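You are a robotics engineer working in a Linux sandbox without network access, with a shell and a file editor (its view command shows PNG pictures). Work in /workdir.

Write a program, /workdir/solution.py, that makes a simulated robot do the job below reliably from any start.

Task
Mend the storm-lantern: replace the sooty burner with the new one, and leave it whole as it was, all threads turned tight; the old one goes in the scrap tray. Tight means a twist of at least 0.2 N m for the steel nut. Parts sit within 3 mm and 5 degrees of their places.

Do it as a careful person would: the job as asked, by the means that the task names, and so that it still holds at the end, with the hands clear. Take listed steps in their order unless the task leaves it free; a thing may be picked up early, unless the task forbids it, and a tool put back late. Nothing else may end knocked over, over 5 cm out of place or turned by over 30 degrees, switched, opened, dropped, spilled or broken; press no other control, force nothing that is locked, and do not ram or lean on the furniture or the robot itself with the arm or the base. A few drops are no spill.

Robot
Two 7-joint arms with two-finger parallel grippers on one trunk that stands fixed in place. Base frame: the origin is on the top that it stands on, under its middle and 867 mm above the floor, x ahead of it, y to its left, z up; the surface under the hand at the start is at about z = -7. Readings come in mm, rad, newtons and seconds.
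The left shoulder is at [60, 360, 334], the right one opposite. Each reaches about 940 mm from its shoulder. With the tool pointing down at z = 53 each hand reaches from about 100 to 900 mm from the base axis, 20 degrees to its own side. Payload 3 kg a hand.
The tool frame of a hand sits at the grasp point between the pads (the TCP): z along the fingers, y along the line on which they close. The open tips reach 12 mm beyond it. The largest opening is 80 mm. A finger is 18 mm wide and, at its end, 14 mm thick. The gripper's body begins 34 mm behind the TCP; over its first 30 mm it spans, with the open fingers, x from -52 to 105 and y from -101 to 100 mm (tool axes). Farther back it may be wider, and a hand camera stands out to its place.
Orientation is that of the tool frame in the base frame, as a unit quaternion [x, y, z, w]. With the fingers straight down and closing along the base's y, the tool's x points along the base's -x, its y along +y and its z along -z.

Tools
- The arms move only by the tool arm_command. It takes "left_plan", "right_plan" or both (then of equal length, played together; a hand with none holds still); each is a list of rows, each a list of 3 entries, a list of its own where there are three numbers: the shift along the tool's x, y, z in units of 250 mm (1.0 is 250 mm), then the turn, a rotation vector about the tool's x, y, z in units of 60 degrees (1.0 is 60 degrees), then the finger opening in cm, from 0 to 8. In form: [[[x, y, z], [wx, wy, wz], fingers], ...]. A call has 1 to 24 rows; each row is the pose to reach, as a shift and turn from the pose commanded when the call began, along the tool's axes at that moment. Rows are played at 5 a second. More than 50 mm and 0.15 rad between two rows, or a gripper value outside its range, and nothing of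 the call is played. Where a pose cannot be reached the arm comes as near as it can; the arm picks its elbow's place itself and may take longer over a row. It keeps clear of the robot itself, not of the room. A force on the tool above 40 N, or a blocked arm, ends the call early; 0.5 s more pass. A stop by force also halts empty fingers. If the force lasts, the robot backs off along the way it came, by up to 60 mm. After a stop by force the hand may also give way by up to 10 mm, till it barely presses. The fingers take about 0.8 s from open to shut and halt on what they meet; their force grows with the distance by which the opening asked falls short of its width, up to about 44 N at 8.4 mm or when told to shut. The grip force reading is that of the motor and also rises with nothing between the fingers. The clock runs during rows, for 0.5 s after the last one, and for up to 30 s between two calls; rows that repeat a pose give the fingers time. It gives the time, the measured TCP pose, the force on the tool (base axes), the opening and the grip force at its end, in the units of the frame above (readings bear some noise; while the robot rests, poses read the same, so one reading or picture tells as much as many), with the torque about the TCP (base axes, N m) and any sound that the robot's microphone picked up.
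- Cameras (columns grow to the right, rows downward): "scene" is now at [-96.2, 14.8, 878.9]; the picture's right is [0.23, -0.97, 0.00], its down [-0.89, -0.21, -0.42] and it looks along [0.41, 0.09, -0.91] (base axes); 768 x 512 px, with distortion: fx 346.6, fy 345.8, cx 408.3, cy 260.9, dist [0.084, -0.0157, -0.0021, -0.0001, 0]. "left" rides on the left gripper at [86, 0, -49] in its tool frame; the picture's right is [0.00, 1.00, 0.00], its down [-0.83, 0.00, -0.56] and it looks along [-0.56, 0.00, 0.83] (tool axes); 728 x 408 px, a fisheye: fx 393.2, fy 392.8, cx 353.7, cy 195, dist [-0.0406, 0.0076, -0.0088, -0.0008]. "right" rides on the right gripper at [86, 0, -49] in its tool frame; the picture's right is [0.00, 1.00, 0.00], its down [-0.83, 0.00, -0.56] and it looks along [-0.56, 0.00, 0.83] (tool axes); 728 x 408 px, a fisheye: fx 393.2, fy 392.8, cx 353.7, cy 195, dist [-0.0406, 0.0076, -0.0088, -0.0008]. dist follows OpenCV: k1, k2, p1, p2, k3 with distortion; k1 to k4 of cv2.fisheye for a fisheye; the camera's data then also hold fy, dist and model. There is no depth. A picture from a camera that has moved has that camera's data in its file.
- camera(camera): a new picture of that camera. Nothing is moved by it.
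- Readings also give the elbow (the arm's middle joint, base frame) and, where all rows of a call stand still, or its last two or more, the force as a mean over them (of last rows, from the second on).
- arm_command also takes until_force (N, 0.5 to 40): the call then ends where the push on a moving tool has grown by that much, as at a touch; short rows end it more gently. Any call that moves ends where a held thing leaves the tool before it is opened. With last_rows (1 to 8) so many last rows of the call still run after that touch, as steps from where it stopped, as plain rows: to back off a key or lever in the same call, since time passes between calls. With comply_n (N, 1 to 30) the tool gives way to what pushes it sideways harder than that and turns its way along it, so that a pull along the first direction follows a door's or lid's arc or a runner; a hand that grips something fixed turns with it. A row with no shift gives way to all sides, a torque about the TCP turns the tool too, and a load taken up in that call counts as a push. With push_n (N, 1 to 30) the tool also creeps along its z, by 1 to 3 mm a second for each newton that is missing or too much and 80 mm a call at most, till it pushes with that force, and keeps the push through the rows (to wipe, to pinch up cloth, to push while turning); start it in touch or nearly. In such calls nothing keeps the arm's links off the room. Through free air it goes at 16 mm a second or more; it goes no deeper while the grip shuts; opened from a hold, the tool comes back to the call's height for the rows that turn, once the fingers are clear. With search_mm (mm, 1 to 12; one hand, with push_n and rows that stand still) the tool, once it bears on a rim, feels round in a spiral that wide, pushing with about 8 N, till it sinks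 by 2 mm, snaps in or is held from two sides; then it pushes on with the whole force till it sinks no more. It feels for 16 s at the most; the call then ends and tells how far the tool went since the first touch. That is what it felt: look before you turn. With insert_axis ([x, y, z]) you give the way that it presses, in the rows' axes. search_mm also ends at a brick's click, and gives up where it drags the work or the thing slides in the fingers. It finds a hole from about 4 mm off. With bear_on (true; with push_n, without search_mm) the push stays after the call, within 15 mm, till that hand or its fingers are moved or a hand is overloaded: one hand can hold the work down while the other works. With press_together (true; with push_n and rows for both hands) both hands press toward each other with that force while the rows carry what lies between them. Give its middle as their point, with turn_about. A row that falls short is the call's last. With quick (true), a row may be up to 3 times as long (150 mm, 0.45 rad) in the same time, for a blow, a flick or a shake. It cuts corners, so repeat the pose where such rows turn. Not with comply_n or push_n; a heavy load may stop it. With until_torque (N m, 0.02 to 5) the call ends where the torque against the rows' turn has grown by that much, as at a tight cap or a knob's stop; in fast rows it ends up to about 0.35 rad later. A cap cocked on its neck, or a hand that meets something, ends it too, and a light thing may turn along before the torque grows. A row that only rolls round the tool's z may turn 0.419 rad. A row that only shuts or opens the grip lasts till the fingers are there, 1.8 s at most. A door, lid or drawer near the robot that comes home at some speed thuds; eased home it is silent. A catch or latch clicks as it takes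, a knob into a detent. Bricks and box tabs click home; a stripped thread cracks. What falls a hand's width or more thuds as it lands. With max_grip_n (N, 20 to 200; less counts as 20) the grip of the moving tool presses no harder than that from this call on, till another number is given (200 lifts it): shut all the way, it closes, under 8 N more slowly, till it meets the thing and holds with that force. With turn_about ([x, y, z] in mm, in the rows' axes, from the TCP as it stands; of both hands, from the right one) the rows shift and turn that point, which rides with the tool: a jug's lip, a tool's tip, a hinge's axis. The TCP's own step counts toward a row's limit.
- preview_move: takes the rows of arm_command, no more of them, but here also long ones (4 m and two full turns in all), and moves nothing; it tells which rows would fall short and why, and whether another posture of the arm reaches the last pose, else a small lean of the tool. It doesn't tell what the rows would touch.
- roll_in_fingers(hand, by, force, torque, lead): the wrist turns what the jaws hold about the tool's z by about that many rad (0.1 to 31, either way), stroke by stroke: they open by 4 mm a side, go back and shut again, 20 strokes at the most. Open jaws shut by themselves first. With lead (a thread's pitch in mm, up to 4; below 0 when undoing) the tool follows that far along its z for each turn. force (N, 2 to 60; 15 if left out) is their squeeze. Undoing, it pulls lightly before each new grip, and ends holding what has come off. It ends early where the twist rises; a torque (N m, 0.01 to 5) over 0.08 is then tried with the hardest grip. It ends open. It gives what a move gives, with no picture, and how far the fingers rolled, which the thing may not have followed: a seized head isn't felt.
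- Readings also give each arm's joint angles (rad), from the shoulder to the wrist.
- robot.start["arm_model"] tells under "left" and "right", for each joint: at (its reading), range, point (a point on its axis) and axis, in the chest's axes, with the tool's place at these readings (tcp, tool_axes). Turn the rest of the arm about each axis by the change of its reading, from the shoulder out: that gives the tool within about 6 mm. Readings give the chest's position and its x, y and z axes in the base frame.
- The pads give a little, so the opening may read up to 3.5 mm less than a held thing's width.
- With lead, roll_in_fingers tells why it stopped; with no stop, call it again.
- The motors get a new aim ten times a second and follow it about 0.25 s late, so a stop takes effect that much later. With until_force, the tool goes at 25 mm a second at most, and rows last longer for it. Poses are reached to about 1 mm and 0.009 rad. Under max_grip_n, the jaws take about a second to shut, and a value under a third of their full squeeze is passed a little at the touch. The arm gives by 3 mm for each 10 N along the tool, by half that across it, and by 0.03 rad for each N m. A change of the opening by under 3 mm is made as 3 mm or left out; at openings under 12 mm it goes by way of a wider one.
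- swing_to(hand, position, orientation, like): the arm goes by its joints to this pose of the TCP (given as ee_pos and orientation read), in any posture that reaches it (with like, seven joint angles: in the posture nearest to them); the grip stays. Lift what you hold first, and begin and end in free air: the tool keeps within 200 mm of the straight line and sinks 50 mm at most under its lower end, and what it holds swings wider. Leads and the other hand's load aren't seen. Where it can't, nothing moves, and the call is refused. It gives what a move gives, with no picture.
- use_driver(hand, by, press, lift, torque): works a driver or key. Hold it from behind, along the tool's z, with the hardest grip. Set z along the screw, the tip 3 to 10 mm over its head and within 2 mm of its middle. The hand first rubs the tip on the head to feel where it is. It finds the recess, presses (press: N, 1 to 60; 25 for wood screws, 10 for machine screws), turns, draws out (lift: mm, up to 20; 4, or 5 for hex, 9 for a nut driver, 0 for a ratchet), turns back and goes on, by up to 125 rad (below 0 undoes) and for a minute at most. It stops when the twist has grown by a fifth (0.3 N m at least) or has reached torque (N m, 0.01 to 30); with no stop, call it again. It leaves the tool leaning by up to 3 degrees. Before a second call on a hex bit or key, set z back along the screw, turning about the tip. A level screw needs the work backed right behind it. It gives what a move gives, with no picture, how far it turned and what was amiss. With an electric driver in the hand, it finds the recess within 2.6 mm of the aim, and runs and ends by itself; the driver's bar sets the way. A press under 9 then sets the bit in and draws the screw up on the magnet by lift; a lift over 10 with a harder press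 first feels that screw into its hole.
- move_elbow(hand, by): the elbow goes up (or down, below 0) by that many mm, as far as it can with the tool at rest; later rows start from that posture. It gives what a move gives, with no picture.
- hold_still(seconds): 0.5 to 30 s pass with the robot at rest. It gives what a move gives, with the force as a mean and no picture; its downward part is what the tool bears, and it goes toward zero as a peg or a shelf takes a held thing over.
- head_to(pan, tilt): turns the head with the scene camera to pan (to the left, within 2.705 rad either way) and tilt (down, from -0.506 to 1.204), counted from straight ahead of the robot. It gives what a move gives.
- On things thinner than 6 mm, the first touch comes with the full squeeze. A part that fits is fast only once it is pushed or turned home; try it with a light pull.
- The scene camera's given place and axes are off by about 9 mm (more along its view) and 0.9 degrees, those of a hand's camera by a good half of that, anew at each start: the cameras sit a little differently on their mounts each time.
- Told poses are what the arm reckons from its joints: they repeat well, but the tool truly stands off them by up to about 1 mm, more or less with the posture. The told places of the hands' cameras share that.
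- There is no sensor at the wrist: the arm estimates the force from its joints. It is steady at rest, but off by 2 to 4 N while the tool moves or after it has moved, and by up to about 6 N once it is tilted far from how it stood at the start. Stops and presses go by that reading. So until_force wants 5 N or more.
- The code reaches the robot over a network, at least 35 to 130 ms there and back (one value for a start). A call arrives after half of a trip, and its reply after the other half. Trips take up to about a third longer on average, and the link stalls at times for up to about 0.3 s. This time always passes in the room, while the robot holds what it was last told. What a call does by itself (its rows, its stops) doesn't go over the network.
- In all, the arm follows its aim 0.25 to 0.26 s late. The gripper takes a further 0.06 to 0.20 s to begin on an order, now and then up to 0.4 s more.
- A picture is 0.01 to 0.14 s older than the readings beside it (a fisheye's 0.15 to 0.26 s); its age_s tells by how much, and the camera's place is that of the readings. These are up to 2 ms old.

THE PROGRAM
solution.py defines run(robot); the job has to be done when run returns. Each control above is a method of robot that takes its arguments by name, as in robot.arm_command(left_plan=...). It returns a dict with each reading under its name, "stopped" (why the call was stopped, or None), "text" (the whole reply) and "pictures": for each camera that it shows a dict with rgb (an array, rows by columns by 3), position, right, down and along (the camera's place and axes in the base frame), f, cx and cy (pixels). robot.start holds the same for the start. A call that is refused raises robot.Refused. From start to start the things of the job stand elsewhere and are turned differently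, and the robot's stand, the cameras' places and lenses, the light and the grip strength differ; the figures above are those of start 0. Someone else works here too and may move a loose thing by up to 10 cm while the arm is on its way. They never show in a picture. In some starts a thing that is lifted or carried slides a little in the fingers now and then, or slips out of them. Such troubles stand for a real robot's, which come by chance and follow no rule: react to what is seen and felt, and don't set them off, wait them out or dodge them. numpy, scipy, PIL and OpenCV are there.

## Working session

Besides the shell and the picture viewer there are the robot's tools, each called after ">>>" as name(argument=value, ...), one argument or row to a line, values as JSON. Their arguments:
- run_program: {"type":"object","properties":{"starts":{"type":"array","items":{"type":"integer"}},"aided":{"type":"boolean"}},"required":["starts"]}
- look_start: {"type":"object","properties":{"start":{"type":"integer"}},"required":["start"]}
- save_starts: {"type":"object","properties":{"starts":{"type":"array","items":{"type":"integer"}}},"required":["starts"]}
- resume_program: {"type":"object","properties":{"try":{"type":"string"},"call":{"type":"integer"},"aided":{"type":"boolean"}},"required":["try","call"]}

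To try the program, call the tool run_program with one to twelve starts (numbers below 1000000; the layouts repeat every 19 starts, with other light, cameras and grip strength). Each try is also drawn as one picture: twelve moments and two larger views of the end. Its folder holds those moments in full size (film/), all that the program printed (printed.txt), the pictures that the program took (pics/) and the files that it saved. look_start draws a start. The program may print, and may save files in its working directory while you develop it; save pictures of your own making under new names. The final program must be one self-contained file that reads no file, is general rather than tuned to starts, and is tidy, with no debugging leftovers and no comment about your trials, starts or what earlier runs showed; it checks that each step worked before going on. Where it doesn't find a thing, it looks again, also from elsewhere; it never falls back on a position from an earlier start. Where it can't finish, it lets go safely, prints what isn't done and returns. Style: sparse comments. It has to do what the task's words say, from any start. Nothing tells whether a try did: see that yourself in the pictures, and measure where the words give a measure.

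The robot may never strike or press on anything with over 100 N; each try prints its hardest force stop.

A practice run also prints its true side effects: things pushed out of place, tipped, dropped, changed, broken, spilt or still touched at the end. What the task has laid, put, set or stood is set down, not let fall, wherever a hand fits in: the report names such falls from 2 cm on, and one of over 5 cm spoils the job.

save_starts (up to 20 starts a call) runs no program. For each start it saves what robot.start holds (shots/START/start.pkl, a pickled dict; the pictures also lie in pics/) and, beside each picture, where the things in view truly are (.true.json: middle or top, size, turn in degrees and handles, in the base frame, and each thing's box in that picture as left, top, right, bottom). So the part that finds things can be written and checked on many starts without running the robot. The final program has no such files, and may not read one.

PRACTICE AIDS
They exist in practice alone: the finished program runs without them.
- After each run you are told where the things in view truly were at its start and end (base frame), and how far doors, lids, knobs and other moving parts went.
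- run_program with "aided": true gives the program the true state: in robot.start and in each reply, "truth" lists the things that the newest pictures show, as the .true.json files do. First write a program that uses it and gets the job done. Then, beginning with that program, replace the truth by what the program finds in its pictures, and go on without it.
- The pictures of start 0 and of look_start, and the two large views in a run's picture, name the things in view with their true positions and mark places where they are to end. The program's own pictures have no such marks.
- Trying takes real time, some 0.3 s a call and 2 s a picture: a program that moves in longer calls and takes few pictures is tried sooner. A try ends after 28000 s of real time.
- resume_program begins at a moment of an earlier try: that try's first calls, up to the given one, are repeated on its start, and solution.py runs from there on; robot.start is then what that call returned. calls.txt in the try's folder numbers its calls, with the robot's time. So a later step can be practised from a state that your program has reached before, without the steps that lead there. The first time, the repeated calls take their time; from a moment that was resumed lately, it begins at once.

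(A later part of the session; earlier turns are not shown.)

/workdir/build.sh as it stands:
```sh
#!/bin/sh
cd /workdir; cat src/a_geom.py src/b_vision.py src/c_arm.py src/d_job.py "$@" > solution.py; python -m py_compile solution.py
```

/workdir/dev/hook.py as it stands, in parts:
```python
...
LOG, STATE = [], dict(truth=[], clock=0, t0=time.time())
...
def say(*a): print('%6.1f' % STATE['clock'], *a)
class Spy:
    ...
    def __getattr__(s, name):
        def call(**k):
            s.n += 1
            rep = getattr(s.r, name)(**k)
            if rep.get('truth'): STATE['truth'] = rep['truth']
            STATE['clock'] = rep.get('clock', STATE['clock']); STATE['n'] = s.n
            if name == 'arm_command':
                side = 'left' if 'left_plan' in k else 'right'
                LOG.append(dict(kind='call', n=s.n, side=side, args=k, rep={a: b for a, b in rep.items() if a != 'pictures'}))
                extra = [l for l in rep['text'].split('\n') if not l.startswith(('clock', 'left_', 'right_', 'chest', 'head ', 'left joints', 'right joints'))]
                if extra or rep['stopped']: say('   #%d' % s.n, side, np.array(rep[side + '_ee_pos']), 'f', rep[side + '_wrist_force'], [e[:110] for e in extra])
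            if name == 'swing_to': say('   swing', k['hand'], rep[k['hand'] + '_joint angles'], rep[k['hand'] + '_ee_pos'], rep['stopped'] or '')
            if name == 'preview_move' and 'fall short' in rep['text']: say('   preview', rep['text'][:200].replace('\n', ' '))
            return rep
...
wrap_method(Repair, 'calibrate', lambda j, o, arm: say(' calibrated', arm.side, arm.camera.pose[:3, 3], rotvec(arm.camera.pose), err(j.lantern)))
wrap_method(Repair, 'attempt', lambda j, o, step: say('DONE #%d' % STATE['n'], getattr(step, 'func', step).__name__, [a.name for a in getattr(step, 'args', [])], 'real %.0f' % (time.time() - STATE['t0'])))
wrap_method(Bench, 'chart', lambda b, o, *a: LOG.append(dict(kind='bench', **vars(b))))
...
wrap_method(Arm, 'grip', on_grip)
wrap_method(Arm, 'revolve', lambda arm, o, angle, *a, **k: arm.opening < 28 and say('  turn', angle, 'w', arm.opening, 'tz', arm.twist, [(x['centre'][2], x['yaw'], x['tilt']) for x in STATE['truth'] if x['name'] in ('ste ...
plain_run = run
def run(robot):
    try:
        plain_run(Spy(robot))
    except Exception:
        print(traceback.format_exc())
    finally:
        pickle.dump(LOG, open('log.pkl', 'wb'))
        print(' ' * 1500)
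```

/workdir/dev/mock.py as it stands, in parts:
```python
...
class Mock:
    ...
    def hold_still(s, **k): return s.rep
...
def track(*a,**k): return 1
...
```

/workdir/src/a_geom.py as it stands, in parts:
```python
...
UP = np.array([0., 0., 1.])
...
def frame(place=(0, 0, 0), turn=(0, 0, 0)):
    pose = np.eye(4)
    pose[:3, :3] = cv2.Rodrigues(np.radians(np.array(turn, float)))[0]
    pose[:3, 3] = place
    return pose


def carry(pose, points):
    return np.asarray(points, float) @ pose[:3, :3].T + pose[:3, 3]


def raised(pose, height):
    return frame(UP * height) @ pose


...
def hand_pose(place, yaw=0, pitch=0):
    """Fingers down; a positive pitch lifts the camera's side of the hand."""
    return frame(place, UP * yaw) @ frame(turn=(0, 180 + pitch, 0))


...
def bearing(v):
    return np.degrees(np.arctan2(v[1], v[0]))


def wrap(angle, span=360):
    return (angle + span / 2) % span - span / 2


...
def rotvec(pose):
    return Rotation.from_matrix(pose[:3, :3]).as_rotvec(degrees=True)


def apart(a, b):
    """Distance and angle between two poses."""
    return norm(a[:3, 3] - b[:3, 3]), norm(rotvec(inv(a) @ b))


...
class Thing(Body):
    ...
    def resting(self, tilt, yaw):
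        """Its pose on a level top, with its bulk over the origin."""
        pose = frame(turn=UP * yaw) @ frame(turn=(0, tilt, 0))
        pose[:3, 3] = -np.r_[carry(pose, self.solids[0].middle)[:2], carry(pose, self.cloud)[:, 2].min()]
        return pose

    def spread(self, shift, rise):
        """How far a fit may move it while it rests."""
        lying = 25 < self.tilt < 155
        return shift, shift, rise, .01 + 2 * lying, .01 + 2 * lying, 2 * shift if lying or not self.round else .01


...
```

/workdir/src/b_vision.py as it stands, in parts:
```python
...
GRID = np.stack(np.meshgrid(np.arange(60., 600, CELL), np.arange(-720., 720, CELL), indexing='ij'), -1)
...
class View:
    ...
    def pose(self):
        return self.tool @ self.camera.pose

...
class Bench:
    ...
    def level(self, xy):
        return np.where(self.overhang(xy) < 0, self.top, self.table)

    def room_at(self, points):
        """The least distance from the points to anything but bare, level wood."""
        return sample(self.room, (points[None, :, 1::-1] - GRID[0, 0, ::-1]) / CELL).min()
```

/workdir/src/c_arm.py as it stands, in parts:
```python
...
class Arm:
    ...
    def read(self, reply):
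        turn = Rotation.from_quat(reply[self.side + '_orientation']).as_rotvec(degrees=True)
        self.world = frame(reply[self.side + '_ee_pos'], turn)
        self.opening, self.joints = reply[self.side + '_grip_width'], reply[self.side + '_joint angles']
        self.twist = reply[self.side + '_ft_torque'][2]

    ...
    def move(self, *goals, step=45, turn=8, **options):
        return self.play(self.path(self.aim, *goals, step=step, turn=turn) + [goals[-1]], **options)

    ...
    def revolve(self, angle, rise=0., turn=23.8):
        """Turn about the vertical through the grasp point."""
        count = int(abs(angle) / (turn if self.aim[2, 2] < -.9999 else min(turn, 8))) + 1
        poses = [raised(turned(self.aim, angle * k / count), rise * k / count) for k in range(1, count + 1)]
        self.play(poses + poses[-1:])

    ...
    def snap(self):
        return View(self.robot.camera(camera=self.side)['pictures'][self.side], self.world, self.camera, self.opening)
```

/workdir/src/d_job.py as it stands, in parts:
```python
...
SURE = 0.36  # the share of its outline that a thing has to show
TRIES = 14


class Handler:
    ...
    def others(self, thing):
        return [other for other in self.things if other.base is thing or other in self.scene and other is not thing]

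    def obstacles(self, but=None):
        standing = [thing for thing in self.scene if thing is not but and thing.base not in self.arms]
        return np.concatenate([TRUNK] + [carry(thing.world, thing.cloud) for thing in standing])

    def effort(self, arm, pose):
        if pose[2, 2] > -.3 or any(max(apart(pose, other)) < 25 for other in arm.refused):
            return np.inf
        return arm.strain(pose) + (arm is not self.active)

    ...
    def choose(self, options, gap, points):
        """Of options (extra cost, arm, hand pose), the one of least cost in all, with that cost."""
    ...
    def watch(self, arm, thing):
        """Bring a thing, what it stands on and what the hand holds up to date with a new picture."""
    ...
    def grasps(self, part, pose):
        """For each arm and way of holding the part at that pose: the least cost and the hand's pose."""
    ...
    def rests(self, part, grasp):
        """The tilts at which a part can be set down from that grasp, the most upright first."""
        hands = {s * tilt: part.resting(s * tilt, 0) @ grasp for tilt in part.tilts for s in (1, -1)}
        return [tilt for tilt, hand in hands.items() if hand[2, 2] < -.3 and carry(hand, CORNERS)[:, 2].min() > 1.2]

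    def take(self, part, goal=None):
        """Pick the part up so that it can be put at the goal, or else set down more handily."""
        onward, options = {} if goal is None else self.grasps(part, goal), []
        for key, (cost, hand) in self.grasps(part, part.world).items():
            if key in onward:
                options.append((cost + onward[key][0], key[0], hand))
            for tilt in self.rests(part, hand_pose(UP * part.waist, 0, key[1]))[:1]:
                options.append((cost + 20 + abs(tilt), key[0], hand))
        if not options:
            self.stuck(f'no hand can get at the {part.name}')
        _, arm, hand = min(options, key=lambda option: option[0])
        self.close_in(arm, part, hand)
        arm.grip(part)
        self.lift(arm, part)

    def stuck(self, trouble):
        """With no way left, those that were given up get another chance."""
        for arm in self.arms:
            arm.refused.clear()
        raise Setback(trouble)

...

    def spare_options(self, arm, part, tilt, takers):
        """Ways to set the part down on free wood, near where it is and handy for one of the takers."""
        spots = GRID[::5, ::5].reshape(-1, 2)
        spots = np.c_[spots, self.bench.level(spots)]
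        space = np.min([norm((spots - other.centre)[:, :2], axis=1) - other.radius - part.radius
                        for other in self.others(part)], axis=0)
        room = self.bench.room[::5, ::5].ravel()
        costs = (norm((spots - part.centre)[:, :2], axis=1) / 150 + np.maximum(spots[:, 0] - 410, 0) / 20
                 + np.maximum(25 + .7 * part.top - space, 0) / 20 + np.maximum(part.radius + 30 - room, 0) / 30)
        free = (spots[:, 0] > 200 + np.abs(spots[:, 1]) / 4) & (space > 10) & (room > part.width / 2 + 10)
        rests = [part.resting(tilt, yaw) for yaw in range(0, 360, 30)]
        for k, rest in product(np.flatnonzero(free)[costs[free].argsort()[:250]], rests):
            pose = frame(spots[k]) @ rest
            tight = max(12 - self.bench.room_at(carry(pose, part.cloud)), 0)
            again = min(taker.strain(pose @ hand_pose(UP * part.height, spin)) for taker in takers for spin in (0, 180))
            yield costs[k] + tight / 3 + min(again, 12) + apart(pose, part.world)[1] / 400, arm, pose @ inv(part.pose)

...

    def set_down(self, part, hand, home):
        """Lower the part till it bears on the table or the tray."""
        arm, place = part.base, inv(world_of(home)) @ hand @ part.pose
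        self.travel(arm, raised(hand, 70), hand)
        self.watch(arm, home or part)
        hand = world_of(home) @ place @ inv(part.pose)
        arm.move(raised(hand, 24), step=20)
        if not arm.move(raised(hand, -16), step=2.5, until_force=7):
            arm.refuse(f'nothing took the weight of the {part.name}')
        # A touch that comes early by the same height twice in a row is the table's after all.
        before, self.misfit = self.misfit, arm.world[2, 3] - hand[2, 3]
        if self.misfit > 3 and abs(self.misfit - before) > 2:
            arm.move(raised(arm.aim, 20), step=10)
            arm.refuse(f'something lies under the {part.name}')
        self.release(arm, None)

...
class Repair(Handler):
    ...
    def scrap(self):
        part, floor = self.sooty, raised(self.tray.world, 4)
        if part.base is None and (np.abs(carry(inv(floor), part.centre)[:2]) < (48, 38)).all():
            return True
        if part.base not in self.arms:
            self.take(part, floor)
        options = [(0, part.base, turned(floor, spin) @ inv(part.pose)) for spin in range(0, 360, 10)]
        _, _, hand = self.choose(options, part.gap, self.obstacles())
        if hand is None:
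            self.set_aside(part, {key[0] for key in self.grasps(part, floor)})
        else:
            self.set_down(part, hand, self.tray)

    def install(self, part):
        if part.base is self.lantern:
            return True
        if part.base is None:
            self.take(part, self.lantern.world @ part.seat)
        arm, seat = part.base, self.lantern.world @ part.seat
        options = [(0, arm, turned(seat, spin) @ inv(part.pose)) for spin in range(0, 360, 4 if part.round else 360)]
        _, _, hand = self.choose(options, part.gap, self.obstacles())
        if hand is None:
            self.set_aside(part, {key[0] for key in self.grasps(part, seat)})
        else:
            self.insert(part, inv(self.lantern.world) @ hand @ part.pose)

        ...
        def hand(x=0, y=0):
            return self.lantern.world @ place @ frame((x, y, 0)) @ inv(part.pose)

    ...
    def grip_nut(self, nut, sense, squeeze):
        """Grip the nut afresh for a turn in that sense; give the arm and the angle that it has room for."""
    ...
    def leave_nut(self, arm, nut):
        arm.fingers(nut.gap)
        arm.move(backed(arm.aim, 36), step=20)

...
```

```bash
cd /workdir; python - <<'E'
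s=open('src/d_job.py').read()
s=s.replace("if pose[2, 2] > -.3 or any(","if pose[2, 2] > STEEP or any(").replace("if hand[2, 2] < -.3 and","if hand[2, 2] < STEEP and")
s=s.replace("TRIES = 14\n","STEEP = -.55  # the fingers point down by at least this much\nTRIES = 14\n")
s=s.replace("np.maximum(spots[:, 0] - 410, 0) / 20\n","np.maximum(np.abs(spots[:, :2]) - 410, 0) @ (.05, .02)\n")
open('src/d_job.py','w').write(s)
E
(timeout 500 python dev/mock.py 15 28 > /tmp/m1 2>&1 &  timeout 500 python dev/mock.py 11 8 > /tmp/m2 2>&1; wait); cat /tmp/m1 /tmp/m2 | cut -c1-640
```

```text
15 cpu 55 robot 920 calls 499 pics 101 l+:nut[216  98]x8 l-:nut[400 -40] r+:nut[244 204]x9 r-:nut[260 -40] r+:hood[230 151] r-:hood[ 400 -320] r+:chim[230 151] r-:chim[420 100] r+:soot[230 151] r-:soot[ 400 -120] l+:soot[ 400 -120] l-:soot[ 270 -164] l+:new [364 362] p-21 t121 l-:new [379 359] p49 t51 l+:new [379 359] p-1 t51 l-:new [380 300] p50 r+:new [380 300] r-:new [230 151] r+:chim[420 100] r-:chim[230 151] r+:hood[ 400 -320] r-:hood[230 151] r+:nut[400 -40] r-:nut[216  98] r+:nut[216  98]x9 r+:nut[260 -40] r-:nut[244 204] r+:nut[244 204]x10 r+:nut[216  98]
28 cpu 41 robot 860 calls 479 pics 96 l+:nut[ 267 -281]x9 l-:nut[400 -40] l+:nut[ 221 -181]x9 l-:nut[280 -60] l+:hood[ 244 -231] l-:hood[400 160] l+:chim[ 244 -231] l-:chim[ 400 -160] l+:soot[ 244 -231] l-:soot[240  20] r+:soot[240  20] p20 r-:soot[ 336 -387] p20 l+:new [175 -51] l-:new [ 244 -231] l+:chim[ 400 -160] l-:chim[ 244 -231] l+:hood[400 160] l-:hood[ 244 -231] l+:nut[400 -40] l-:nut[ 267 -281] l+:nut[ 267 -281]x9 l+:nut[280 -60] l-:nut[ 221 -181] l+:nut[ 221 -181]x10 l+:nut[ 267 -281]
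Stopped: it went wrong too often. Not done: fit the new burner; fit the chimney; fit the hood; put a nut on and run it down; put a nut on and run it down; tighten a nut; tighten a nut
11 cpu 112 robot 678 calls 373 pics 91 l+:nut[270   1]x8 l-:nut[ 400 -180] l+:nut[250 109]x8 l-:nut[ 300 -200] l+:hood[260  55] l-:hood[400 460] l+:chim[260  55] l-:chim[420 180] r+:soot[260  55] r-:soot[309 -89] r+:new [363 316] p-1 t121 r-:new [301 219] p30 t90 r+:new [301 219] p10 t90 r-:new [280 199] p49 t51 r+:new [280 199] p19 t51 r-:new [280 239] p19 t51 r+:new [280 239] p9 t51 r-:new [280 259] p9 t51 r+:new [280 259] p-1 t51 r-:new [260 200] p50 r+:new [260 200] p20 r-:new [260 220] p20 r+:new [260 220] p20 r-:new [260 220] p20 r+:new [260 220] p20 r-:new [260 220] p20 r+:new [260 220] p20 r-:new [260 220] p20 r+:new [260 22
8 cpu 47 robot 855 calls 452 pics 92 l+:nut[275 -17]x8 l-:nut[ 260 -220] l+:nut[277  93]x8 l-:nut[400 280] l+:hood[276  38] l-:hood[400 440] l+:chim[276  38] l-:chim[420 160] r+:soot[276  38] r-:soot[ 331 -131] l+:new [171 290] p50 l-:new [280 280] p50 r+:new [280 280] r-:new [276  38] r+:chim[420 160] r-:chim[276  38] l+:hood[400 440] l-:hood[276  38] l+:nut[ 260 -220] l-:nut[275 -17] l+:nut[275 -17]x8 l+:nut[400 280] l-:nut[277  93] l+:nut[277  93]x9 l+:nut[275 -17]
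```

```bash
cd /workdir; python - <<'E'
s=open('src/d_job.py').read()
a=s.index("    def take(self"); b=s.index("        if not options:\n            self.stuck(f'no hand can get")
s=s[:a]+'''    def take(self, part, goal=None):
        """Pick the part up so that it can be put at the goal, or else set down more handily."""
        onward, options = {} if goal is None else self.grasps(part, goal), []
        detour = 20 + min((cost for cost, _ in onward.values()), default=0)
        for key, (cost, hand) in self.grasps(part, part.world).items():
            if key in onward:
                options.append((cost + onward[key][0], key[0], hand))
            for tilt in self.rests(part, inv(part.world) @ hand)[:1]:
                options.append((cost + detour + abs(tilt), key[0], hand))
'''+s[b:]
s=s.replace('''        hands = {s * tilt: part.resting(s * tilt, 0) @ grasp for''','''        grasp = frame(turn=UP * (90 - bearing(grasp[:, 1]))) @ grasp
        hands = {s * tilt: part.resting(s * tilt, 0) @ grasp for''')
a=s.index("    def spare_options("); b=s.index("    def set_down(")
s=s[:a]+'''    def spare_places(self, part, tilt):
        """Poses for the part on free wood, with their costs."""
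        spots = GRID[::6, ::6].reshape(-1, 2)
        spots = np.c_[spots, self.bench.level(spots)]
        space = np.min([norm((spots - other.centre)[:, :2], axis=1) - other.radius - part.radius
                        for other in self.others(part)], axis=0)
        room = self.bench.room[::6, ::6].ravel()
        costs = (norm((spots - part.centre)[:, :2], axis=1) / 120 + (np.abs(spots[:, :2]) - 410).clip(0) @ (.07, .03)
                 + (25 + .7 * part.top - space).clip(0) / 15 + (part.radius + 30 - room).clip(0) / 20)
        free = (spots[:, 0] > 200 + np.abs(spots[:, 1]) / 4) & (space > 10) & (room > part.width / 2 + 10)
        rests = [part.resting(tilt, yaw) for yaw in range(0, 360, 30)]
        for k, rest in product(np.flatnonzero(free)[costs[free].argsort()[:180]], rests):
            pose = frame(spots[k]) @ rest
            tight = max(12 - self.bench.room_at(carry(pose, part.cloud)), 0)
            yield costs[k] + tight / 2 + apart(pose, part.world)[1] / 400, pose

    def set_aside(self, part, goal=None):
        """Put the held part where it can be taken again: by the same hand, or by one that gets it to the goal."""
        arm, points, best = part.base, self.obstacles(), (np.inf, None)
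        takers = [(0, arm)] if goal is None else [(cost, key[0]) for key, (cost, _) in self.grasps(part, goal).items()]
        least = min((cost for cost, _ in takers), default=0)
        takers = {taker: cost - least for cost, taker in sorted(takers, key=lambda pair: -pair[0])}
        for tilt in self.rests(part, inv(part.pose)):
            for cost, pose in self.spare_places(part, tilt):
                if cost < best[0]:
                    cost += self.choose([(0, arm, pose @ inv(part.pose))], part.gap, points)[0]
                if cost < best[0]:
                    again = [(takers[taker], taker, pose @ hand_pose(UP * part.height, spin))
                             for taker in takers for spin in range(0, 360, 90 if part.round and not tilt else 180)]
                    cost += min(self.choose(again, part.gap, points)[0], 16) / 2
                if cost < best[0]:
                    best = cost, pose
            if best[1] is not None:
                return self.set_down(part, best[1] @ inv(part.pose), None)
        self.stuck(f'there is no room for the {part.name}')

'''+s[b:]
s=s.replace("self.set_aside(part, {key[0] for key in self.grasps(part, floor)})","self.set_aside(part, floor)").replace("self.set_aside(part, {key[0] for key in self.grasps(part, seat)})","self.set_aside(part, seat)")
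open('src/d_job.py','w').write(s)
E
(timeout 500 python dev/mock.py 15 4 > /tmp/m1 2>&1 &  timeout 500 python dev/mock.py 11 > /tmp/m2 2>&1; wait); cat /tmp/m1 /tmp/m2 | cut -c1-560
```

```text
15 cpu 44 robot 903 calls 487 pics 98 l+:nut[216  98]x8 l-:nut[396 -48] r+:nut[244 204]x9 r-:nut[276 -24] r+:hood[230 151] r-:hood[ 396 -312] r+:chim[230 151] r-:chim[420  96] r+:soot[230 151] r-:soot[204   0] r+:soot[204  -0] p-10 r-:soot[ 270 -164] p-10 l+:new [364 362] p-21 t121 l-:new [421 311] p49 t51 r+:new [429 307] p51 t51 r-:new [230 151] r+:chim[420  96] r-:chim[230 151] r+:hood[ 396 -312] r-:hood[230 151] r+:nut[396 -48] r-:nut[216  98] r+:nut[216  98]x9 r+:nut[276 -24] r-:nut[244 204] r+:nut[244 204]x10 r+:nut[216  98]
4 cpu 37 robot 852 calls 451 pics 92 r+:nut[234 136]x8 r-:nut[372  24] r+:nut[214 244]x8 r-:nut[372 -48] r+:hood[224 190] r-:hood[ 396 -192] r+:chim[224 190] r-:chim[396 288] r+:soot[224 190] r-:soot[214   3] l+:new [189 366] p50 l-:new [420  96] p50 r+:new [420  96] r-:new [224 190] r+:chim[396 288] r-:chim[224 190] r+:hood[ 396 -192] r-:hood[224 190] r+:nut[372  24] r-:nut[234 136] r+:nut[234 136]x8 r+:nut[372 -48] r-:nut[214 244] r+:nut[214 244]x9 r+:nut[234 136]
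11 cpu 41 robot 843 calls 447 pics 92 l+:nut[270   1]x8 l-:nut[ 396 -192] l+:nut[250 109]x8 l-:nut[396 408] l+:hood[260  55] l-:hood[ 300 -360] l+:chim[260  55] l-:chim[420 168] r+:soot[260  55] r-:soot[309 -89] l+:new [363 316] p-21 t121 l-:new [421 312] p49 t51 l+:new [431 312] p51 t51 l-:new [260  55] l+:chim[420 168] l-:chim[260  55] l+:hood[ 300 -360] l-:hood[260  55] l+:nut[ 396 -192] l-:nut[270   1] l+:nut[270   1]x8 l+:nut[396 408] l-:nut[250 109] l+:nut[250 109]x9 l+:nut[270   1]
```

```bash
cd /workdir; python - <<'E'
s=open('dev/hook.py').read()
s=s.replace("'left joints', 'right joints'))]","'left joints', 'right joints', 'hardest press', 'stops so far'))]")
s=s.replace("say('   swing', k['hand'], rep[k['hand'] + '_joint angles'], rep[k['hand'] + '_ee_pos'], rep['stopped'] or '')","say('   swing', k['hand'][0], np.array(rep[k['hand'] + '_joint angles']), np.array(rep[k['hand'] + '_ee_pos'], int), rep['stopped'] or '')")
s=s.replace("            rep = getattr(s.r, name)(**k)\n","            try: rep = getattr(s.r, name)(**k)\n            except s.Refused as e: say('REFUSED', name, str(e)[:150]); raise\n")
s=s.replace("        print(' ' * 1500)\n","        print(('.' * 150 + '\\n') * 12)\n")
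s=s.replace("[(x['centre'][2], x['yaw'], x['tilt']) for x in STATE['truth'] if x['name'] in ('steel nut', 'red lantern tank')]","[(int(x['centre'][2]), int(x['yaw'])) for x in STATE['truth'] if x['name'] in ('steel nut', 'red lantern tank')]")
open('dev/hook.py','w').write(s)
E
cat > dev/e8.py <<'E'

def probe(job, nut, press):
    arm, angle = job.grip_nut(nut, 1, 200)
    y0 = lambda: [x['yaw'] for x in sorted([x for x in STATE['truth'] if x['name'] == 'steel nut'], key=lambda x: norm(nut.centre - x['centre']))[:1] + [x for x in STATE['truth'] if x['name'] == 'red lantern tank']]
    a = y0()
    arm.revolve(32, turn=8); job.leave_nut(arm, nut)
    arm, angle = job.grip_nut(nut, -1, 200)
    arm.move(raised(arm.aim, -press))
    L = job.lantern; track([arm.snap()], L, L.spread(3, .1), job.scene); P = L.pose
    for k in range(12):
        rep = [l for l in LOG if l['kind'] == 'call'][-1]['rep']; b = y0(); h = arm.robot.hold_still(seconds=.5)
        say('T press', press, 'cmd', 32 - 8 * k, 'nut %.0f lant %.0f' % (wrap(b[0] - b[-1] - a[0] + a[-1]), b[-1] - a[-1]), 'seen %.1f' % apart(P, L.pose)[1], 'tz', arm.twist, h[arm.side + '_ft_torque'][2], 'f', rep[arm.side + '_wrist_force'], 'gf', rep[arm.side + '_finger_force'], 'w', arm.opening, 'dz %.1f' % (arm.world - arm.aim)[2, 3], 'lag %.2f' % rotvec(arm.world @ inv(arm.aim))[2])
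        if apart(P, L.pose)[1] > 8: break
        arm.revolve(-8, turn=4)
        track([arm.snap()], L, L.spread(3, .1), job.scene)
    arm.move(raised(arm.aim, press)); job.leave_nut(arm, nut); job.watch(arm, nut)
    b = y0(); say('T end nut %.0f' % wrap(b[0] - b[-1] - a[0] + a[-1]))
    return True
def steps(job):
    yield 'a', job.get_bearings
    yield 'b', partial(probe, job, job.nuts[0], 0)
    yield 'b', partial(probe, job, job.nuts[1], 4)
    job.sooty = job.new
    yield 'c', job.scrap
Repair.steps = steps; Repair.name = 'job'
E
sed -i "s/\[a.name for a in getattr(step, 'args', \[\])\]/[getattr(a, 'name', a) for a in getattr(step, 'args', [])]/" dev/hook.py
./build.sh dev/hook.py dev/e8.py
```

```text
(no output)
```

>>> run_program(
  starts=[11,15,4,27,2,16],
  aided=true,
)

```text
start 11: the program ran to its end; ended at 429 s after 273 calls; force stops 0; side effects: none; picture: runs/015_start11/film.png
truly, at the start (base frame, mm): red lantern tank middle [260.0, 55.0, 98.0], turned -79.0 degrees; new burner middle [366.0, 315.0, 12.0], turned -12.0 degrees; glass chimney middle [260.0, 55.0, 109.0], turned -79.0 degrees; red lantern hood middle [260.0, 55.0, 178.0], turned -79.0 degrees; steel nut middle [250.0, 109.0, 178.0], turned -79.0 degrees; steel nut middle [271.0, 1.0, 178.0], turned -79.0 degrees; sooty burner middle [260.0, 55.0, 67.0], turned -79.0 degrees; scrap top [309.0, -89.0, 9.0], turned -84.0 degrees; soda maker head middle [738.0, -80.0, 322.0], turned to 80.0 degrees (shut 0.0, open 80.0); filter top middle [753.0, -300.0, 346.0], turned -82.0 degrees; gas button middle [793.0, -73.0, 331.0], slid to -0.0 (shut 0.0, open 5.0); filter tap middle [615.0, -320.0, 183.0], turned to 0.0 degrees (shut 0.0, open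 90.0); filter crock middle [731.0, -303.0, 216.0], turned -82.0 degrees; nut cracker lever middle [642.0, 239.0, 202.0], turned to -75.0 degrees (shut -75.0, open 4.0); soda maker middle [730.0, -81.0, 161.0], turned -82.0 degrees; filter stand middle [761.0, -299.0, 69.0], turned -82.0 degrees
truly, at the end (base frame, mm): red lantern tank middle [248.0, 52.0, 98.0], turned -94.0 degrees; new burner middle [307.0, -90.0, 32.0], turned 15.0 degrees; glass chimney middle [248.0, 52.0, 109.0], turned -94.0 degrees; red lantern hood middle [248.0, 52.0, 178.0], turned -94.0 degrees; steel nut middle [251.0, 107.0, 178.0], turned -111.0 degrees; steel nut middle [245.0, -3.0, 178.0], turned -114.0 degrees; sooty burner middle [248.0, 52.0, 67.0], turned -94.0 degrees; scrap top [310.0, -90.0, 9.0], turned -84.0 degrees; coffee bean jar middle [382.0, 809.0, 46.0], turned -82.0 degrees; pressing cup middle [621.0, 509.0, 198.0], slid to 82.0 (shut 0.0, open 82.0); coffee caddy middle [266.0, 702.0, 39.0], turned -82.0 degrees
truly, parts that move: soda maker head turns from 0 (shut) to 80 (open) degrees: 80 at the start, 80 to 80 on the way, 80 at the end; gas button slides from 0 (shut) to 5 (open) mm: -0 at the start, -0 to -0 on the way, -0 at the end; filter tap turns from 0 (shut) to 90 (open) degrees: 0 at the start, 0 to 0 on the way, 0 at the end; nut cracker lever turns from -75 (shut) to 4 (open) degrees: -75 at the start, -75 to -75 on the way, -75 at the end; pressing cup slides from 0 (shut) to 82 (open) mm: 82 at the start, 82 to 82 on the way, 82 at the end; wind-up lamp switch turns from -11 (shut) to 11 (open) degrees: -11 at the start, -11 to -11 on the way, -11 at the end
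.7 f [-0.7  0.7  1.5] elb 586 new burner [423 361  17] err [ 0.   0.5 -0.6] tilt 52/52
 410.1   watch #264 l scrap tray [310 -90  16] err [-3.3  0.1 -2.2] yaw -84 e0.3 s0.59 | new burner [310 -93  99] err [0.2 0.4 0.5] tilt 1/0 s0.57 rel [ -4.5  -0.1 -12. ]
 414.4    #266 left [306.9 -90.1  28.6] f [-0.6, 0.9, 2.2] ['stopped in row 11 (left hand): the force on the tool changed by as much as was asked; the commanded pose now l']
 416.9   watch #269 l new burner [307 -90  32] err [ 0.8 -0.2 -0. ] s0.49
 416.9 DONE #269 scrap [] real 788
 416.9 DONE #269 <lambda> [] real 788
 416.9 DONE #269 <lambda> [] real 788
 428.9    swing l [ 0.5 -0.5 -1.2  1.9 -0.4  1.4  0.1] [379 769 449] 
......................................................................................................................................................
......................................................................................................................................................
......................................................................................................................................................
......................................................................................................................................................
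......................................................................................................................................................
......................................................................................................................................................
......................................................................................................................................................
......................................................................................................................................................
......................................................................................................................................................
......................................................................................................................................................
......................................................................................................................................................
......................................................................................................................................................

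start 15: the program ran to its end; ended at 439 s after 283 calls; force stops 0; side effects: none; picture: runs/015_start15/film.png
truly, at the start (base frame, mm): red lantern tank middle [230.0, 151.0, 93.0], turned -105.0 degrees; new burner middle [366.0, 363.0, 7.0], turned 18.0 degrees; glass chimney middle [230.0, 151.0, 104.0], turned -105.0 degrees; red lantern hood middle [230.0, 151.0, 173.0], turned -105.0 degrees; steel nut middle [244.0, 205.0, 173.0], turned -105.0 degrees; steel nut middle [216.0, 98.0, 173.0], turned -105.0 degrees; sooty burner middle [230.0, 151.0, 62.0], turned -105.0 degrees; scrap top [270.0, -164.0, 4.0], turned -89.0 degrees; soda maker head middle [716.0, -193.0, 317.0], turned to 80.0 degrees (shut 0.0, open 80.0); nut cracker lever middle [680.0, 139.0, 197.0], turned to -75.0 degrees (shut -75.0, open 4.0); soda maker middle [708.0, -193.0, 156.0], turned -93.0 degrees; soda bottle middle [557.0, -65.0, 91.0], turned -93.0 degrees; porridge bowl middle [750.0, -4.0, 21.0], turned -93.0 degrees; orange half middle [459.0, 480.0, 22.0], turned -93.0 degrees; pecan middle [620.0, 2.0, 2.0], turned -13.0 degrees; coffee caddy middle [396.0, 663.0, 34.0], turned -93.0 degrees
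truly, at the end (base frame, mm): red lantern tank middle [230.0, 152.0, 93.0], turned -107.0 degrees; new burner middle [271.0, -165.0, 27.0], turned 172.0 degrees; glass chimney middle [230.0, 152.0, 104.0], turned -107.0 degrees; red lantern hood middle [230.0, 152.0, 173.0], turned -107.0 degrees; steel nut middle [246.0, 205.0, 173.0], turned -127.0 degrees; steel nut middle [214.0, 99.0, 173.0], turned -128.0 degrees; sooty burner middle [230.0, 152.0, 62.0], turned -107.0 degrees; scrap top [270.0, -164.0, 4.0], turned -89.0 degrees; wind-up lamp switch middle [493.0, -583.0, 124.0], turned to -11.0 degrees (shut -11.0, open 11.0); lamp crank middle [486.0, -719.0, 40.0], turned to -0.0 degrees (shut 0.0, open 360.0); coffee caddy middle [396.0, 663.0, 34.0], turned -93.0 degrees; coffee bean jar middle [530.0, 747.0, 41.0], turned -93.0 degrees; wind-up lamp middle [491.0, -613.0, 56.0], turned -93.0 degrees
truly, parts that move: soda maker head turns from 0 (shut) to 80 (open) degrees: 80 at the start, 80 to 80 on the way, 80 at the end; nut cracker lever turns from -75 (shut) to 4 (open) degrees: -75 at the start, -75 to -75 on the way, -75 at the end; pressing cup slides from 0 (shut) to 82 (open) mm: 82 at the start, 82 to 82 on the way, 82 at the end; wind-up lamp switch turns from -11 (shut) to 11 (open) degrees: -11 at the start, -11 to -11 on the way, -11 at the end; filter tap turns from 0 (shut) to 90 (open) degrees: 0 at the start, 0 to 0 on the way, 0 at the end; lamp crank turns from 0 (shut) to 360 (open) degrees: -0 at the start, -0 to -0 on the way, -0 at the end
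 commanded pose now l']
Trying again: something lies under the new burner
 420.3   watch #274 l scrap tray [ 270 -164   11] err [ 2.2  0.2 -2.4] yaw -89 e-0.1 s0.64 | new burner [ 266 -166   94] err [ 0.8  0.3 -1.1] tilt 1/0 s0.59 rel [-0.2 -0.  -0.3]
 424.9    #276 left [ 271.4 -164.4   35. ] f [-0.9, 0.7, 1.3] ['stopped in row 11 (left hand): the force on the tool changed by as much as was asked; the commanded pose now l']
 427.6   watch #279 l new burner [ 271 -165   27] err [-0.   0.3 -0.2] s0.76
 427.6 DONE #279 scrap [] real 730
 427.6 DONE #279 <lambda> [] real 730
 427.6 DONE #279 <lambda> [] real 730
 439.1    swing l [ 0.5 -0.5 -1.2  1.9 -0.4  1.5  0.1] [379 770 449] 
......................................................................................................................................................
......................................................................................................................................................
......................................................................................................................................................
......................................................................................................................................................
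......................................................................................................................................................
......................................................................................................................................................
......................................................................................................................................................
......................................................................................................................................................
......................................................................................................................................................
......................................................................................................................................................
......................................................................................................................................................
......................................................................................................................................................

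start 4: the program ran to its end; ended at 358 s after 247 calls; force stops 0; side effects: none; picture: runs/015_start4/film.png
truly, at the start (base frame, mm): red lantern tank middle [224.0, 190.0, 98.0], turned -79.0 degrees; new burner middle [189.0, 366.0, 28.0], turned -163.0 degrees; glass chimney middle [224.0, 190.0, 109.0], turned -79.0 degrees; red lantern hood middle [224.0, 190.0, 178.0], turned -79.0 degrees; steel nut middle [213.0, 244.0, 178.0], turned -79.0 degrees; steel nut middle [235.0, 136.0, 178.0], turned -79.0 degrees; sooty burner middle [224.0, 190.0, 67.0], turned -79.0 degrees; scrap top [214.0, 3.0, 9.0], turned -108.0 degrees; soda maker head middle [722.0, -142.0, 322.0], turned to 80.0 degrees (shut 0.0, open 80.0); nut cracker lever middle [659.0, 186.0, 202.0], turned to -75.0 degrees (shut -75.0, open 4.0); soda bottle middle [553.0, -28.0, 96.0], turned -88.0 degrees; gas button middle [777.0, -140.0, 330.0], slid to -0.0 (shut 0.0, open 5.0); pressing cup middle [666.0, 456.0, 198.0], slid to 82.0 (shut 0.0, open 82.0); pecan middle [565.0, 42.0, 6.0], turned -8.0 degrees; soda maker middle [714.0, -143.0, 161.0], turned -88.0 degrees; pecan middle [563.0, 97.0, 6.0], turned -8.0 degrees
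truly, at the end (base frame, mm): red lantern tank middle [225.0, 190.0, 98.0], turned -82.0 degrees; new burner middle [214.0, 4.0, 32.0], turned 133.0 degrees; glass chimney middle [225.0, 190.0, 109.0], turned -82.0 degrees; red lantern hood middle [225.0, 190.0, 178.0], turned -82.0 degrees; steel nut middle [217.0, 245.0, 178.0], turned -103.0 degrees; steel nut middle [233.0, 136.0, 178.0], turned -105.0 degrees; sooty burner middle [225.0, 190.0, 67.0], turned -82.0 degrees; scrap top [214.0, 4.0, 9.0], turned -108.0 degrees; wind-up lamp switch middle [531.0, -549.0, 129.0], turned to -11.0 degrees (shut -11.0, open 11.0); coffee bean jar middle [459.0, 779.0, 46.0], turned -88.0 degrees; coffee caddy middle [333.0, 685.0, 38.0], turned -88.0 degrees; lamp crank middle [535.0, -686.0, 45.0], turned to -0.0 degrees (shut 0.0, open 360.0)
truly, parts that move: soda maker head turns from 0 (shut) to 80 (open) degrees: 80 at the start, 80 to 80 on the way, 80 at the end; nut cracker lever turns from -75 (shut) to 4 (open) degrees: -75 at the start, -75 to -75 on the way, -75 at the end; gas button slides from 0 (shut) to 5 (open) mm: -0 at the start, -0 to -0 on the way, -0 at the end; pressing cup slides from 0 (shut) to 82 (open) mm: 82 at the start, 82 to 82 on the way, 82 at the end; wind-up lamp switch turns from -11 (shut) to 11 (open) degrees: -11 at the start, -11 to -11 on the way, -11 at the end; filter tap turns from 0 (shut) to 90 (open) degrees: 0 at the start, 0 to 0 on the way, 0 at the end; lamp crank turns from 0 (shut) to 360 (open) degrees: -0 at the start, -0 to -0 on the way, -0 at the end
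] err [-0.  -0.3  0.4]
 339.8    swing l [0.9 0.1 0.1 2.2 0.4 1.6 0.4] [214   0 247] 
 341.8   watch #239 l scrap tray [214   4  16] err [ 0.  -0.3 -0.7] yaw -108 e0.0 s0.72 | new burner [215   1  99] err [-0.1 -0.6  1.7] tilt 1/0 s0.71 rel [ 9.7  0.  -8.5]
 346.3    #241 left [213.8   3.8  29.4] f [-1.2, 0.2, 1.8] ['stopped in row 11 (left hand): the force on the tool changed by as much as was asked; the commanded pose now l']
 349.0   watch #244 l new burner [214   4  32] err [ 0.3 -0.7  1.5] s0.83
 349.0 DONE #244 scrap [] real 650
 349.0 DONE #244 <lambda> [] real 650
 349.0 DONE #244 <lambda> [] real 650
 358.4    swing l [ 0.5 -0.5 -1.2  1.9 -0.4  1.5  0.1] [380 770 449] 
......................................................................................................................................................
......................................................................................................................................................
......................................................................................................................................................
......................................................................................................................................................
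......................................................................................................................................................
......................................................................................................................................................
......................................................................................................................................................
......................................................................................................................................................
......................................................................................................................................................
......................................................................................................................................................
......................................................................................................................................................
......................................................................................................................................................

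start 27: the program ran to its end; ended at 299 s after 217 calls; force stops 0; side effects: none; picture: runs/015_start27/film.png
truly, at the start (base frame, mm): red lantern tank middle [276.0, 39.0, 93.0], turned -91.0 degrees; new burner middle [171.0, 290.0, 23.0], turned 152.0 degrees; glass chimney middle [276.0, 39.0, 104.0], turned -91.0 degrees; red lantern hood middle [276.0, 39.0, 173.0], turned -91.0 degrees; steel nut middle [276.0, 94.0, 173.0], turned -91.0 degrees; steel nut middle [275.0, -16.0, 173.0], turned -91.0 degrees; sooty burner middle [276.0, 39.0, 62.0], turned -91.0 degrees; scrap top [331.0, -131.0, 4.0], turned -83.0 degrees; soda maker head middle [735.0, -107.0, 317.0], turned to 80.0 degrees (shut 0.0, open 80.0); filter top middle [747.0, -328.0, 341.0], turned -83.0 degrees; gas button middle [790.0, -101.0, 325.0], slid to -0.0 (shut 0.0, open 5.0); nut cracker lever middle [645.0, 214.0, 197.0], turned to -75.0 degrees (shut -75.0, open 4.0); filter crock middle [724.0, -330.0, 211.0], turned -83.0 degrees; filter tap middle [608.0, -345.0, 178.0], turned to 0.0 degrees (shut 0.0, open 90.0); soda maker middle [727.0, -108.0, 156.0], turned -83.0 degrees; pressing cup middle [628.0, 484.0, 192.0], slid to 82.0 (shut 0.0, open 82.0)
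truly, at the end (base frame, mm): red lantern tank middle [261.0, 41.0, 93.0], turned -106.0 degrees; new burner middle [332.0, -131.0, 27.0], turned 159.0 degrees; glass chimney middle [261.0, 41.0, 104.0], turned -106.0 degrees; red lantern hood middle [261.0, 41.0, 173.0], turned -106.0 degrees; steel nut middle [277.0, 94.0, 173.0], turned -124.0 degrees; steel nut middle [246.0, -12.0, 173.0], turned -128.0 degrees; sooty burner middle [261.0, 41.0, 62.0], turned -106.0 degrees; scrap top [331.0, -131.0, 4.0], turned -83.0 degrees; coffee bean jar middle [395.0, 788.0, 41.0], turned -83.0 degrees; coffee caddy middle [277.0, 683.0, 33.0], turned -83.0 degrees
truly, parts that move: soda maker head turns from 0 (shut) to 80 (open) degrees: 80 at the start, 80 to 80 on the way, 80 at the end; gas button slides from 0 (shut) to 5 (open) mm: -0 at the start, -0 to -0 on the way, -0 at the end; nut cracker lever turns from -75 (shut) to 4 (open) degrees: -75 at the start, -75 to -75 on the way, -75 at the end; filter tap turns from 0 (shut) to 90 (open) degrees: 0 at the start, 0 to 0 on the way, 0 at the end; pressing cup slides from 0 (shut) to 82 (open) mm: 82 at the start, 82 to 82 on the way, 82 at the end; wind-up lamp switch turns from -11 (shut) to 11 (open) degrees: -11 at the start, -11 to -11 on the way, -11 at the end

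 280.4    swing l [ 0.9  0.4 -0.   1.8  0.7  1.6  0.7] [ 331 -132  259] 
 282.3   watch #208 l scrap tray [ 331 -131   11] err [-1.1  0.5 -2.4] yaw -83 e-0.1 s0.73 | new burner [ 331 -133   93] err [-0.7  0.4 -0.1] tilt 1/0 s0.80 rel [ 9.9 -0.  -7. ]
 286.6    #210 left [ 331.8 -131.    23.8] f [1.1, 2.3, -0.1] ['stopped in row 11 (left hand): the force on the tool changed by as much as was asked; the commanded pose now l']
 289.1   watch #213 l new burner [ 332 -131   27] err [-1.2  0.1 -0.2] s0.83
 289.1 DONE #213 scrap [] real 574
 289.1 DONE #213 <lambda> [] real 574
 289.1 DONE #213 <lambda> [] real 574
 299.4    swing l [ 0.5 -0.5 -1.2  1.9 -0.4  1.5  0.1] [379 770 449] 
......................................................................................................................................................
......................................................................................................................................................
......................................................................................................................................................
......................................................................................................................................................
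......................................................................................................................................................
......................................................................................................................................................
......................................................................................................................................................
......................................................................................................................................................
......................................................................................................................................................
......................................................................................................................................................
......................................................................................................................................................
......................................................................................................................................................

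start 2: the program ran to its end; ended at 313 s after 232 calls; force stops 0; side effects: none; picture: runs/015_start2/film.png
truly, at the start (base frame, mm): red lantern tank middle [234.0, -166.0, 98.0], turned -130.0 degrees; new burner middle [218.0, 16.0, 28.0], turned 145.0 degrees; glass chimney middle [234.0, -166.0, 109.0], turned -130.0 degrees; red lantern hood middle [234.0, -166.0, 178.0], turned -130.0 degrees; steel nut middle [270.0, -123.0, 178.0], turned -130.0 degrees; steel nut middle [199.0, -208.0, 178.0], turned -130.0 degrees; sooty burner middle [234.0, -166.0, 67.0], turned -130.0 degrees; scrap top [276.0, -361.0, 9.0], turned -88.0 degrees; nut cracker lever middle [675.0, -1.0, 202.0], turned to -75.0 degrees (shut -75.0, open 4.0); filter tap middle [613.0, -557.0, 183.0], turned to 0.0 degrees (shut 0.0, open 90.0); water jug middle [432.0, -660.0, 71.0], turned 64.0 degrees; filter top middle [753.0, -546.0, 346.0], turned -86.0 degrees; wind-up lamp switch middle [577.0, -740.0, 129.0], turned to -11.0 degrees (shut -11.0, open 11.0); mug middle [472.0, -474.0, 42.0], turned -66.0 degrees; soda bottle middle [577.0, -219.0, 96.0], turned -86.0 degrees; pressing cup middle [671.0, 270.0, 198.0], slid to 82.0 (shut 0.0, open 82.0)
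truly, at the end (base frame, mm): red lantern tank middle [226.0, -157.0, 98.0], turned -142.0 degrees; new burner middle [278.0, -364.0, 32.0], turned 146.0 degrees; glass chimney middle [226.0, -157.0, 109.0], turned -142.0 degrees; red lantern hood middle [226.0, -157.0, 178.0], turned -142.0 degrees; steel nut middle [269.0, -124.0, 178.0], turned -162.0 degrees; steel nut middle [182.0, -191.0, 178.0], turned -165.0 degrees; sooty burner middle [226.0, -157.0, 67.0], turned -142.0 degrees; scrap top [277.0, -361.0, 9.0], turned -88.0 degrees; wind-up lamp switch middle [577.0, -740.0, 129.0], turned to -11.0 degrees (shut -11.0, open 11.0); water jug middle [432.0, -660.0, 71.0], turned 64.0 degrees; scrap tray middle [277.0, -361.0, 16.0], turned -88.0 degrees; filter tap middle [613.0, -557.0, 183.0], turned to 0.0 degrees (shut 0.0, open 90.0); mug middle [472.0, -474.0, 42.0], turned -66.0 degrees; wind-up lamp middle [579.0, -770.0, 61.0], turned -86.0 degrees
truly, parts that move: nut cracker lever turns from -75 (shut) to 4 (open) degrees: -75 at the start, -75 to -75 on the way, -75 at the end; filter tap turns from 0 (shut) to 90 (open) degrees: 0 at the start, 0 to 0 on the way, 0 at the end; wind-up lamp switch turns from -11 (shut) to 11 (open) degrees: -11 at the start, -11 to -11 on the way, -11 at the end; pressing cup slides from 0 (shut) to 82 (open) mm: 82 at the start, 82 to 82 on the way, 82 at the end; soda maker head turns from 0 (shut) to 80 (open) degrees: 80 at the start, 80 to 80 on the way, 80 at the end
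[ 277 -361   16] err [ 0.2 -2.2 -3.2] yaw -88 e-0.1 s0.78 | new burner [ 275 -361   99] err [-0.1  0.4  0.2] tilt 1/1 s0.61 rel [ 1.3 -0.  -0.9]
 307.6    #228 left [ 278.3 -365.1   40.9] f [0.4, -1.7, 1.8] ['stopped in row 11 (left hand): the force on the tool changed by as much as was asked; the commanded pose now l']
 310.3   watch #231 l new burner [ 278 -364   32] err [-0.6  0.9  0.9] s0.59
 310.3 DONE #231 scrap [] real 601
 310.3 DONE #231 <lambda> [] real 601
 310.3 DONE #231 <lambda> [] real 601
 312.9    #232 left [ 276.2 -361.5  418.4] f [0.0, -2.2, 1.8] ['left hand out of reach, approached as far as the arm can: row 9 (row 9: the arm is stretched; short by 32.0 mm']
......................................................................................................................................................
......................................................................................................................................................
......................................................................................................................................................
......................................................................................................................................................
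......................................................................................................................................................
......................................................................................................................................................
......................................................................................................................................................
......................................................................................................................................................
......................................................................................................................................................
......................................................................................................................................................
......................................................................................................................................................
......................................................................................................................................................

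start 16: the program ran to its end; ended at 92 s after 62 calls; force stops 0; side effects: none; picture: runs/015_start16/film.png
truly, at the start (base frame, mm): red lantern tank middle [293.0, 372.0, 100.0], turned -96.0 degrees; new burner middle [438.0, 532.0, 21.0], turned -75.0 degrees; glass chimney middle [293.0, 372.0, 111.0], turned -96.0 degrees; red lantern hood middle [293.0, 372.0, 180.0], turned -96.0 degrees; steel nut middle [299.0, 427.0, 180.0], turned -96.0 degrees; steel nut middle [287.0, 317.0, 180.0], turned -96.0 degrees; sooty burner middle [293.0, 372.0, 69.0], turned -96.0 degrees; scrap top [302.0, 125.0, 11.0], turned -96.0 degrees; soda maker head middle [699.0, -4.0, 324.0], turned to 80.0 degrees (shut 0.0, open 80.0); gas button middle [753.0, -12.0, 332.0], slid to -0.0 (shut 0.0, open 5.0); soda bottle middle [553.0, 139.0, 98.0], turned -99.0 degrees; nut cracker lever middle [697.0, 330.0, 204.0], turned to -75.0 degrees (shut -75.0, open 4.0); soda maker middle [691.0, -3.0, 163.0], turned -99.0 degrees; filter top middle [651.0, -220.0, 348.0], turned -99.0 degrees; filter tap middle [513.0, -199.0, 185.0], turned to 0.0 degrees (shut 0.0, open 90.0); pecan middle [579.0, 206.0, 8.0], turned -19.0 degrees
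truly, at the end (base frame, mm): red lantern tank middle [293.0, 372.0, 100.0], turned -96.0 degrees; new burner middle [438.0, 532.0, 21.0], turned -75.0 degrees; glass chimney middle [293.0, 372.0, 111.0], turned -96.0 degrees; red lantern hood middle [293.0, 372.0, 180.0], turned -96.0 degrees; steel nut middle [299.0, 427.0, 180.0], turned -96.0 degrees; steel nut middle [287.0, 317.0, 180.0], turned -96.0 degrees; sooty burner middle [293.0, 372.0, 69.0], turned -96.0 degrees; scrap top [302.0, 125.0, 11.0], turned -96.0 degrees; coffee caddy middle [468.0, 880.0, 40.0], turned -99.0 degrees
truly, parts that move: soda maker head turns from 0 (shut) to 80 (open) degrees: 80 at the start, 80 to 80 on the way, 80 at the end; gas button slides from 0 (shut) to 5 (open) mm: -0 at the start, -0 to -0 on the way, -0 at the end; nut cracker lever turns from -75 (shut) to 4 (open) degrees: -75 at the start, -75 to -75 on the way, -75 at the end; filter tap turns from 0 (shut) to 90 (open) degrees: 0 at the start, 0 to 0 on the way, 0 at the end; pressing cup slides from 0 (shut) to 82 (open) mm: 82 at the start, 82 to 82 on the way, 82 at the end; wind-up lamp switch turns from -11 (shut) to 11 (open) degrees: -11 at the start, -11 to -11 on the way, -11 at the end; lamp crank turns from 0 (shut) to 360 (open) degrees: -0 at the start, -0 to -0 on the way, -0 at the end; kitchen scale tare button slides from 0 (shut) to 2 (open) mm: -0 at the start, -0 to -0 on the way, -0 at the end
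ut of reach
  65.4    #49 right [289.6 342.5 443.9] f [0.9, -0.1, -1.5] ['right hand out of reach, approached as far as the arm can: row 1 (row 1: the arm is stretched; short by 5.0 mm']
  65.4  inspect #49 None lantern [293 372 100] err [ 1.6  0.8 -3.2] yaw -96 e-0.2 s0.30
Trying again: a pose was out of reach
  76.4    swing r [ 0.5 -0.5 -1.2  1.9 -0.4  1.5  0.1] [ 379 -770  449] 
  81.9    swing l [ 0.2 -1.  -0.2  2.5 -0.1  1.7 -0.2] [294 372 479] 
  83.9  inspect #59 True lantern [293 372 100] err [ 3.3 -0.  -1.4] yaw -96 e0.0 s0.69
  83.9 DONE #59 <lambda> [] real 107
  83.9 DONE #59 <lambda> [] real 107
  92.3    swing l [ 0.5 -0.5 -1.2  1.9 -0.4  1.4  0.1] [380 769 449] 
......................................................................................................................................................
......................................................................................................................................................
......................................................................................................................................................
......................................................................................................................................................
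......................................................................................................................................................
......................................................................................................................................................
......................................................................................................................................................
......................................................................................................................................................
......................................................................................................................................................
......................................................................................................................................................
......................................................................................................................................................
......................................................................................................................................................
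```

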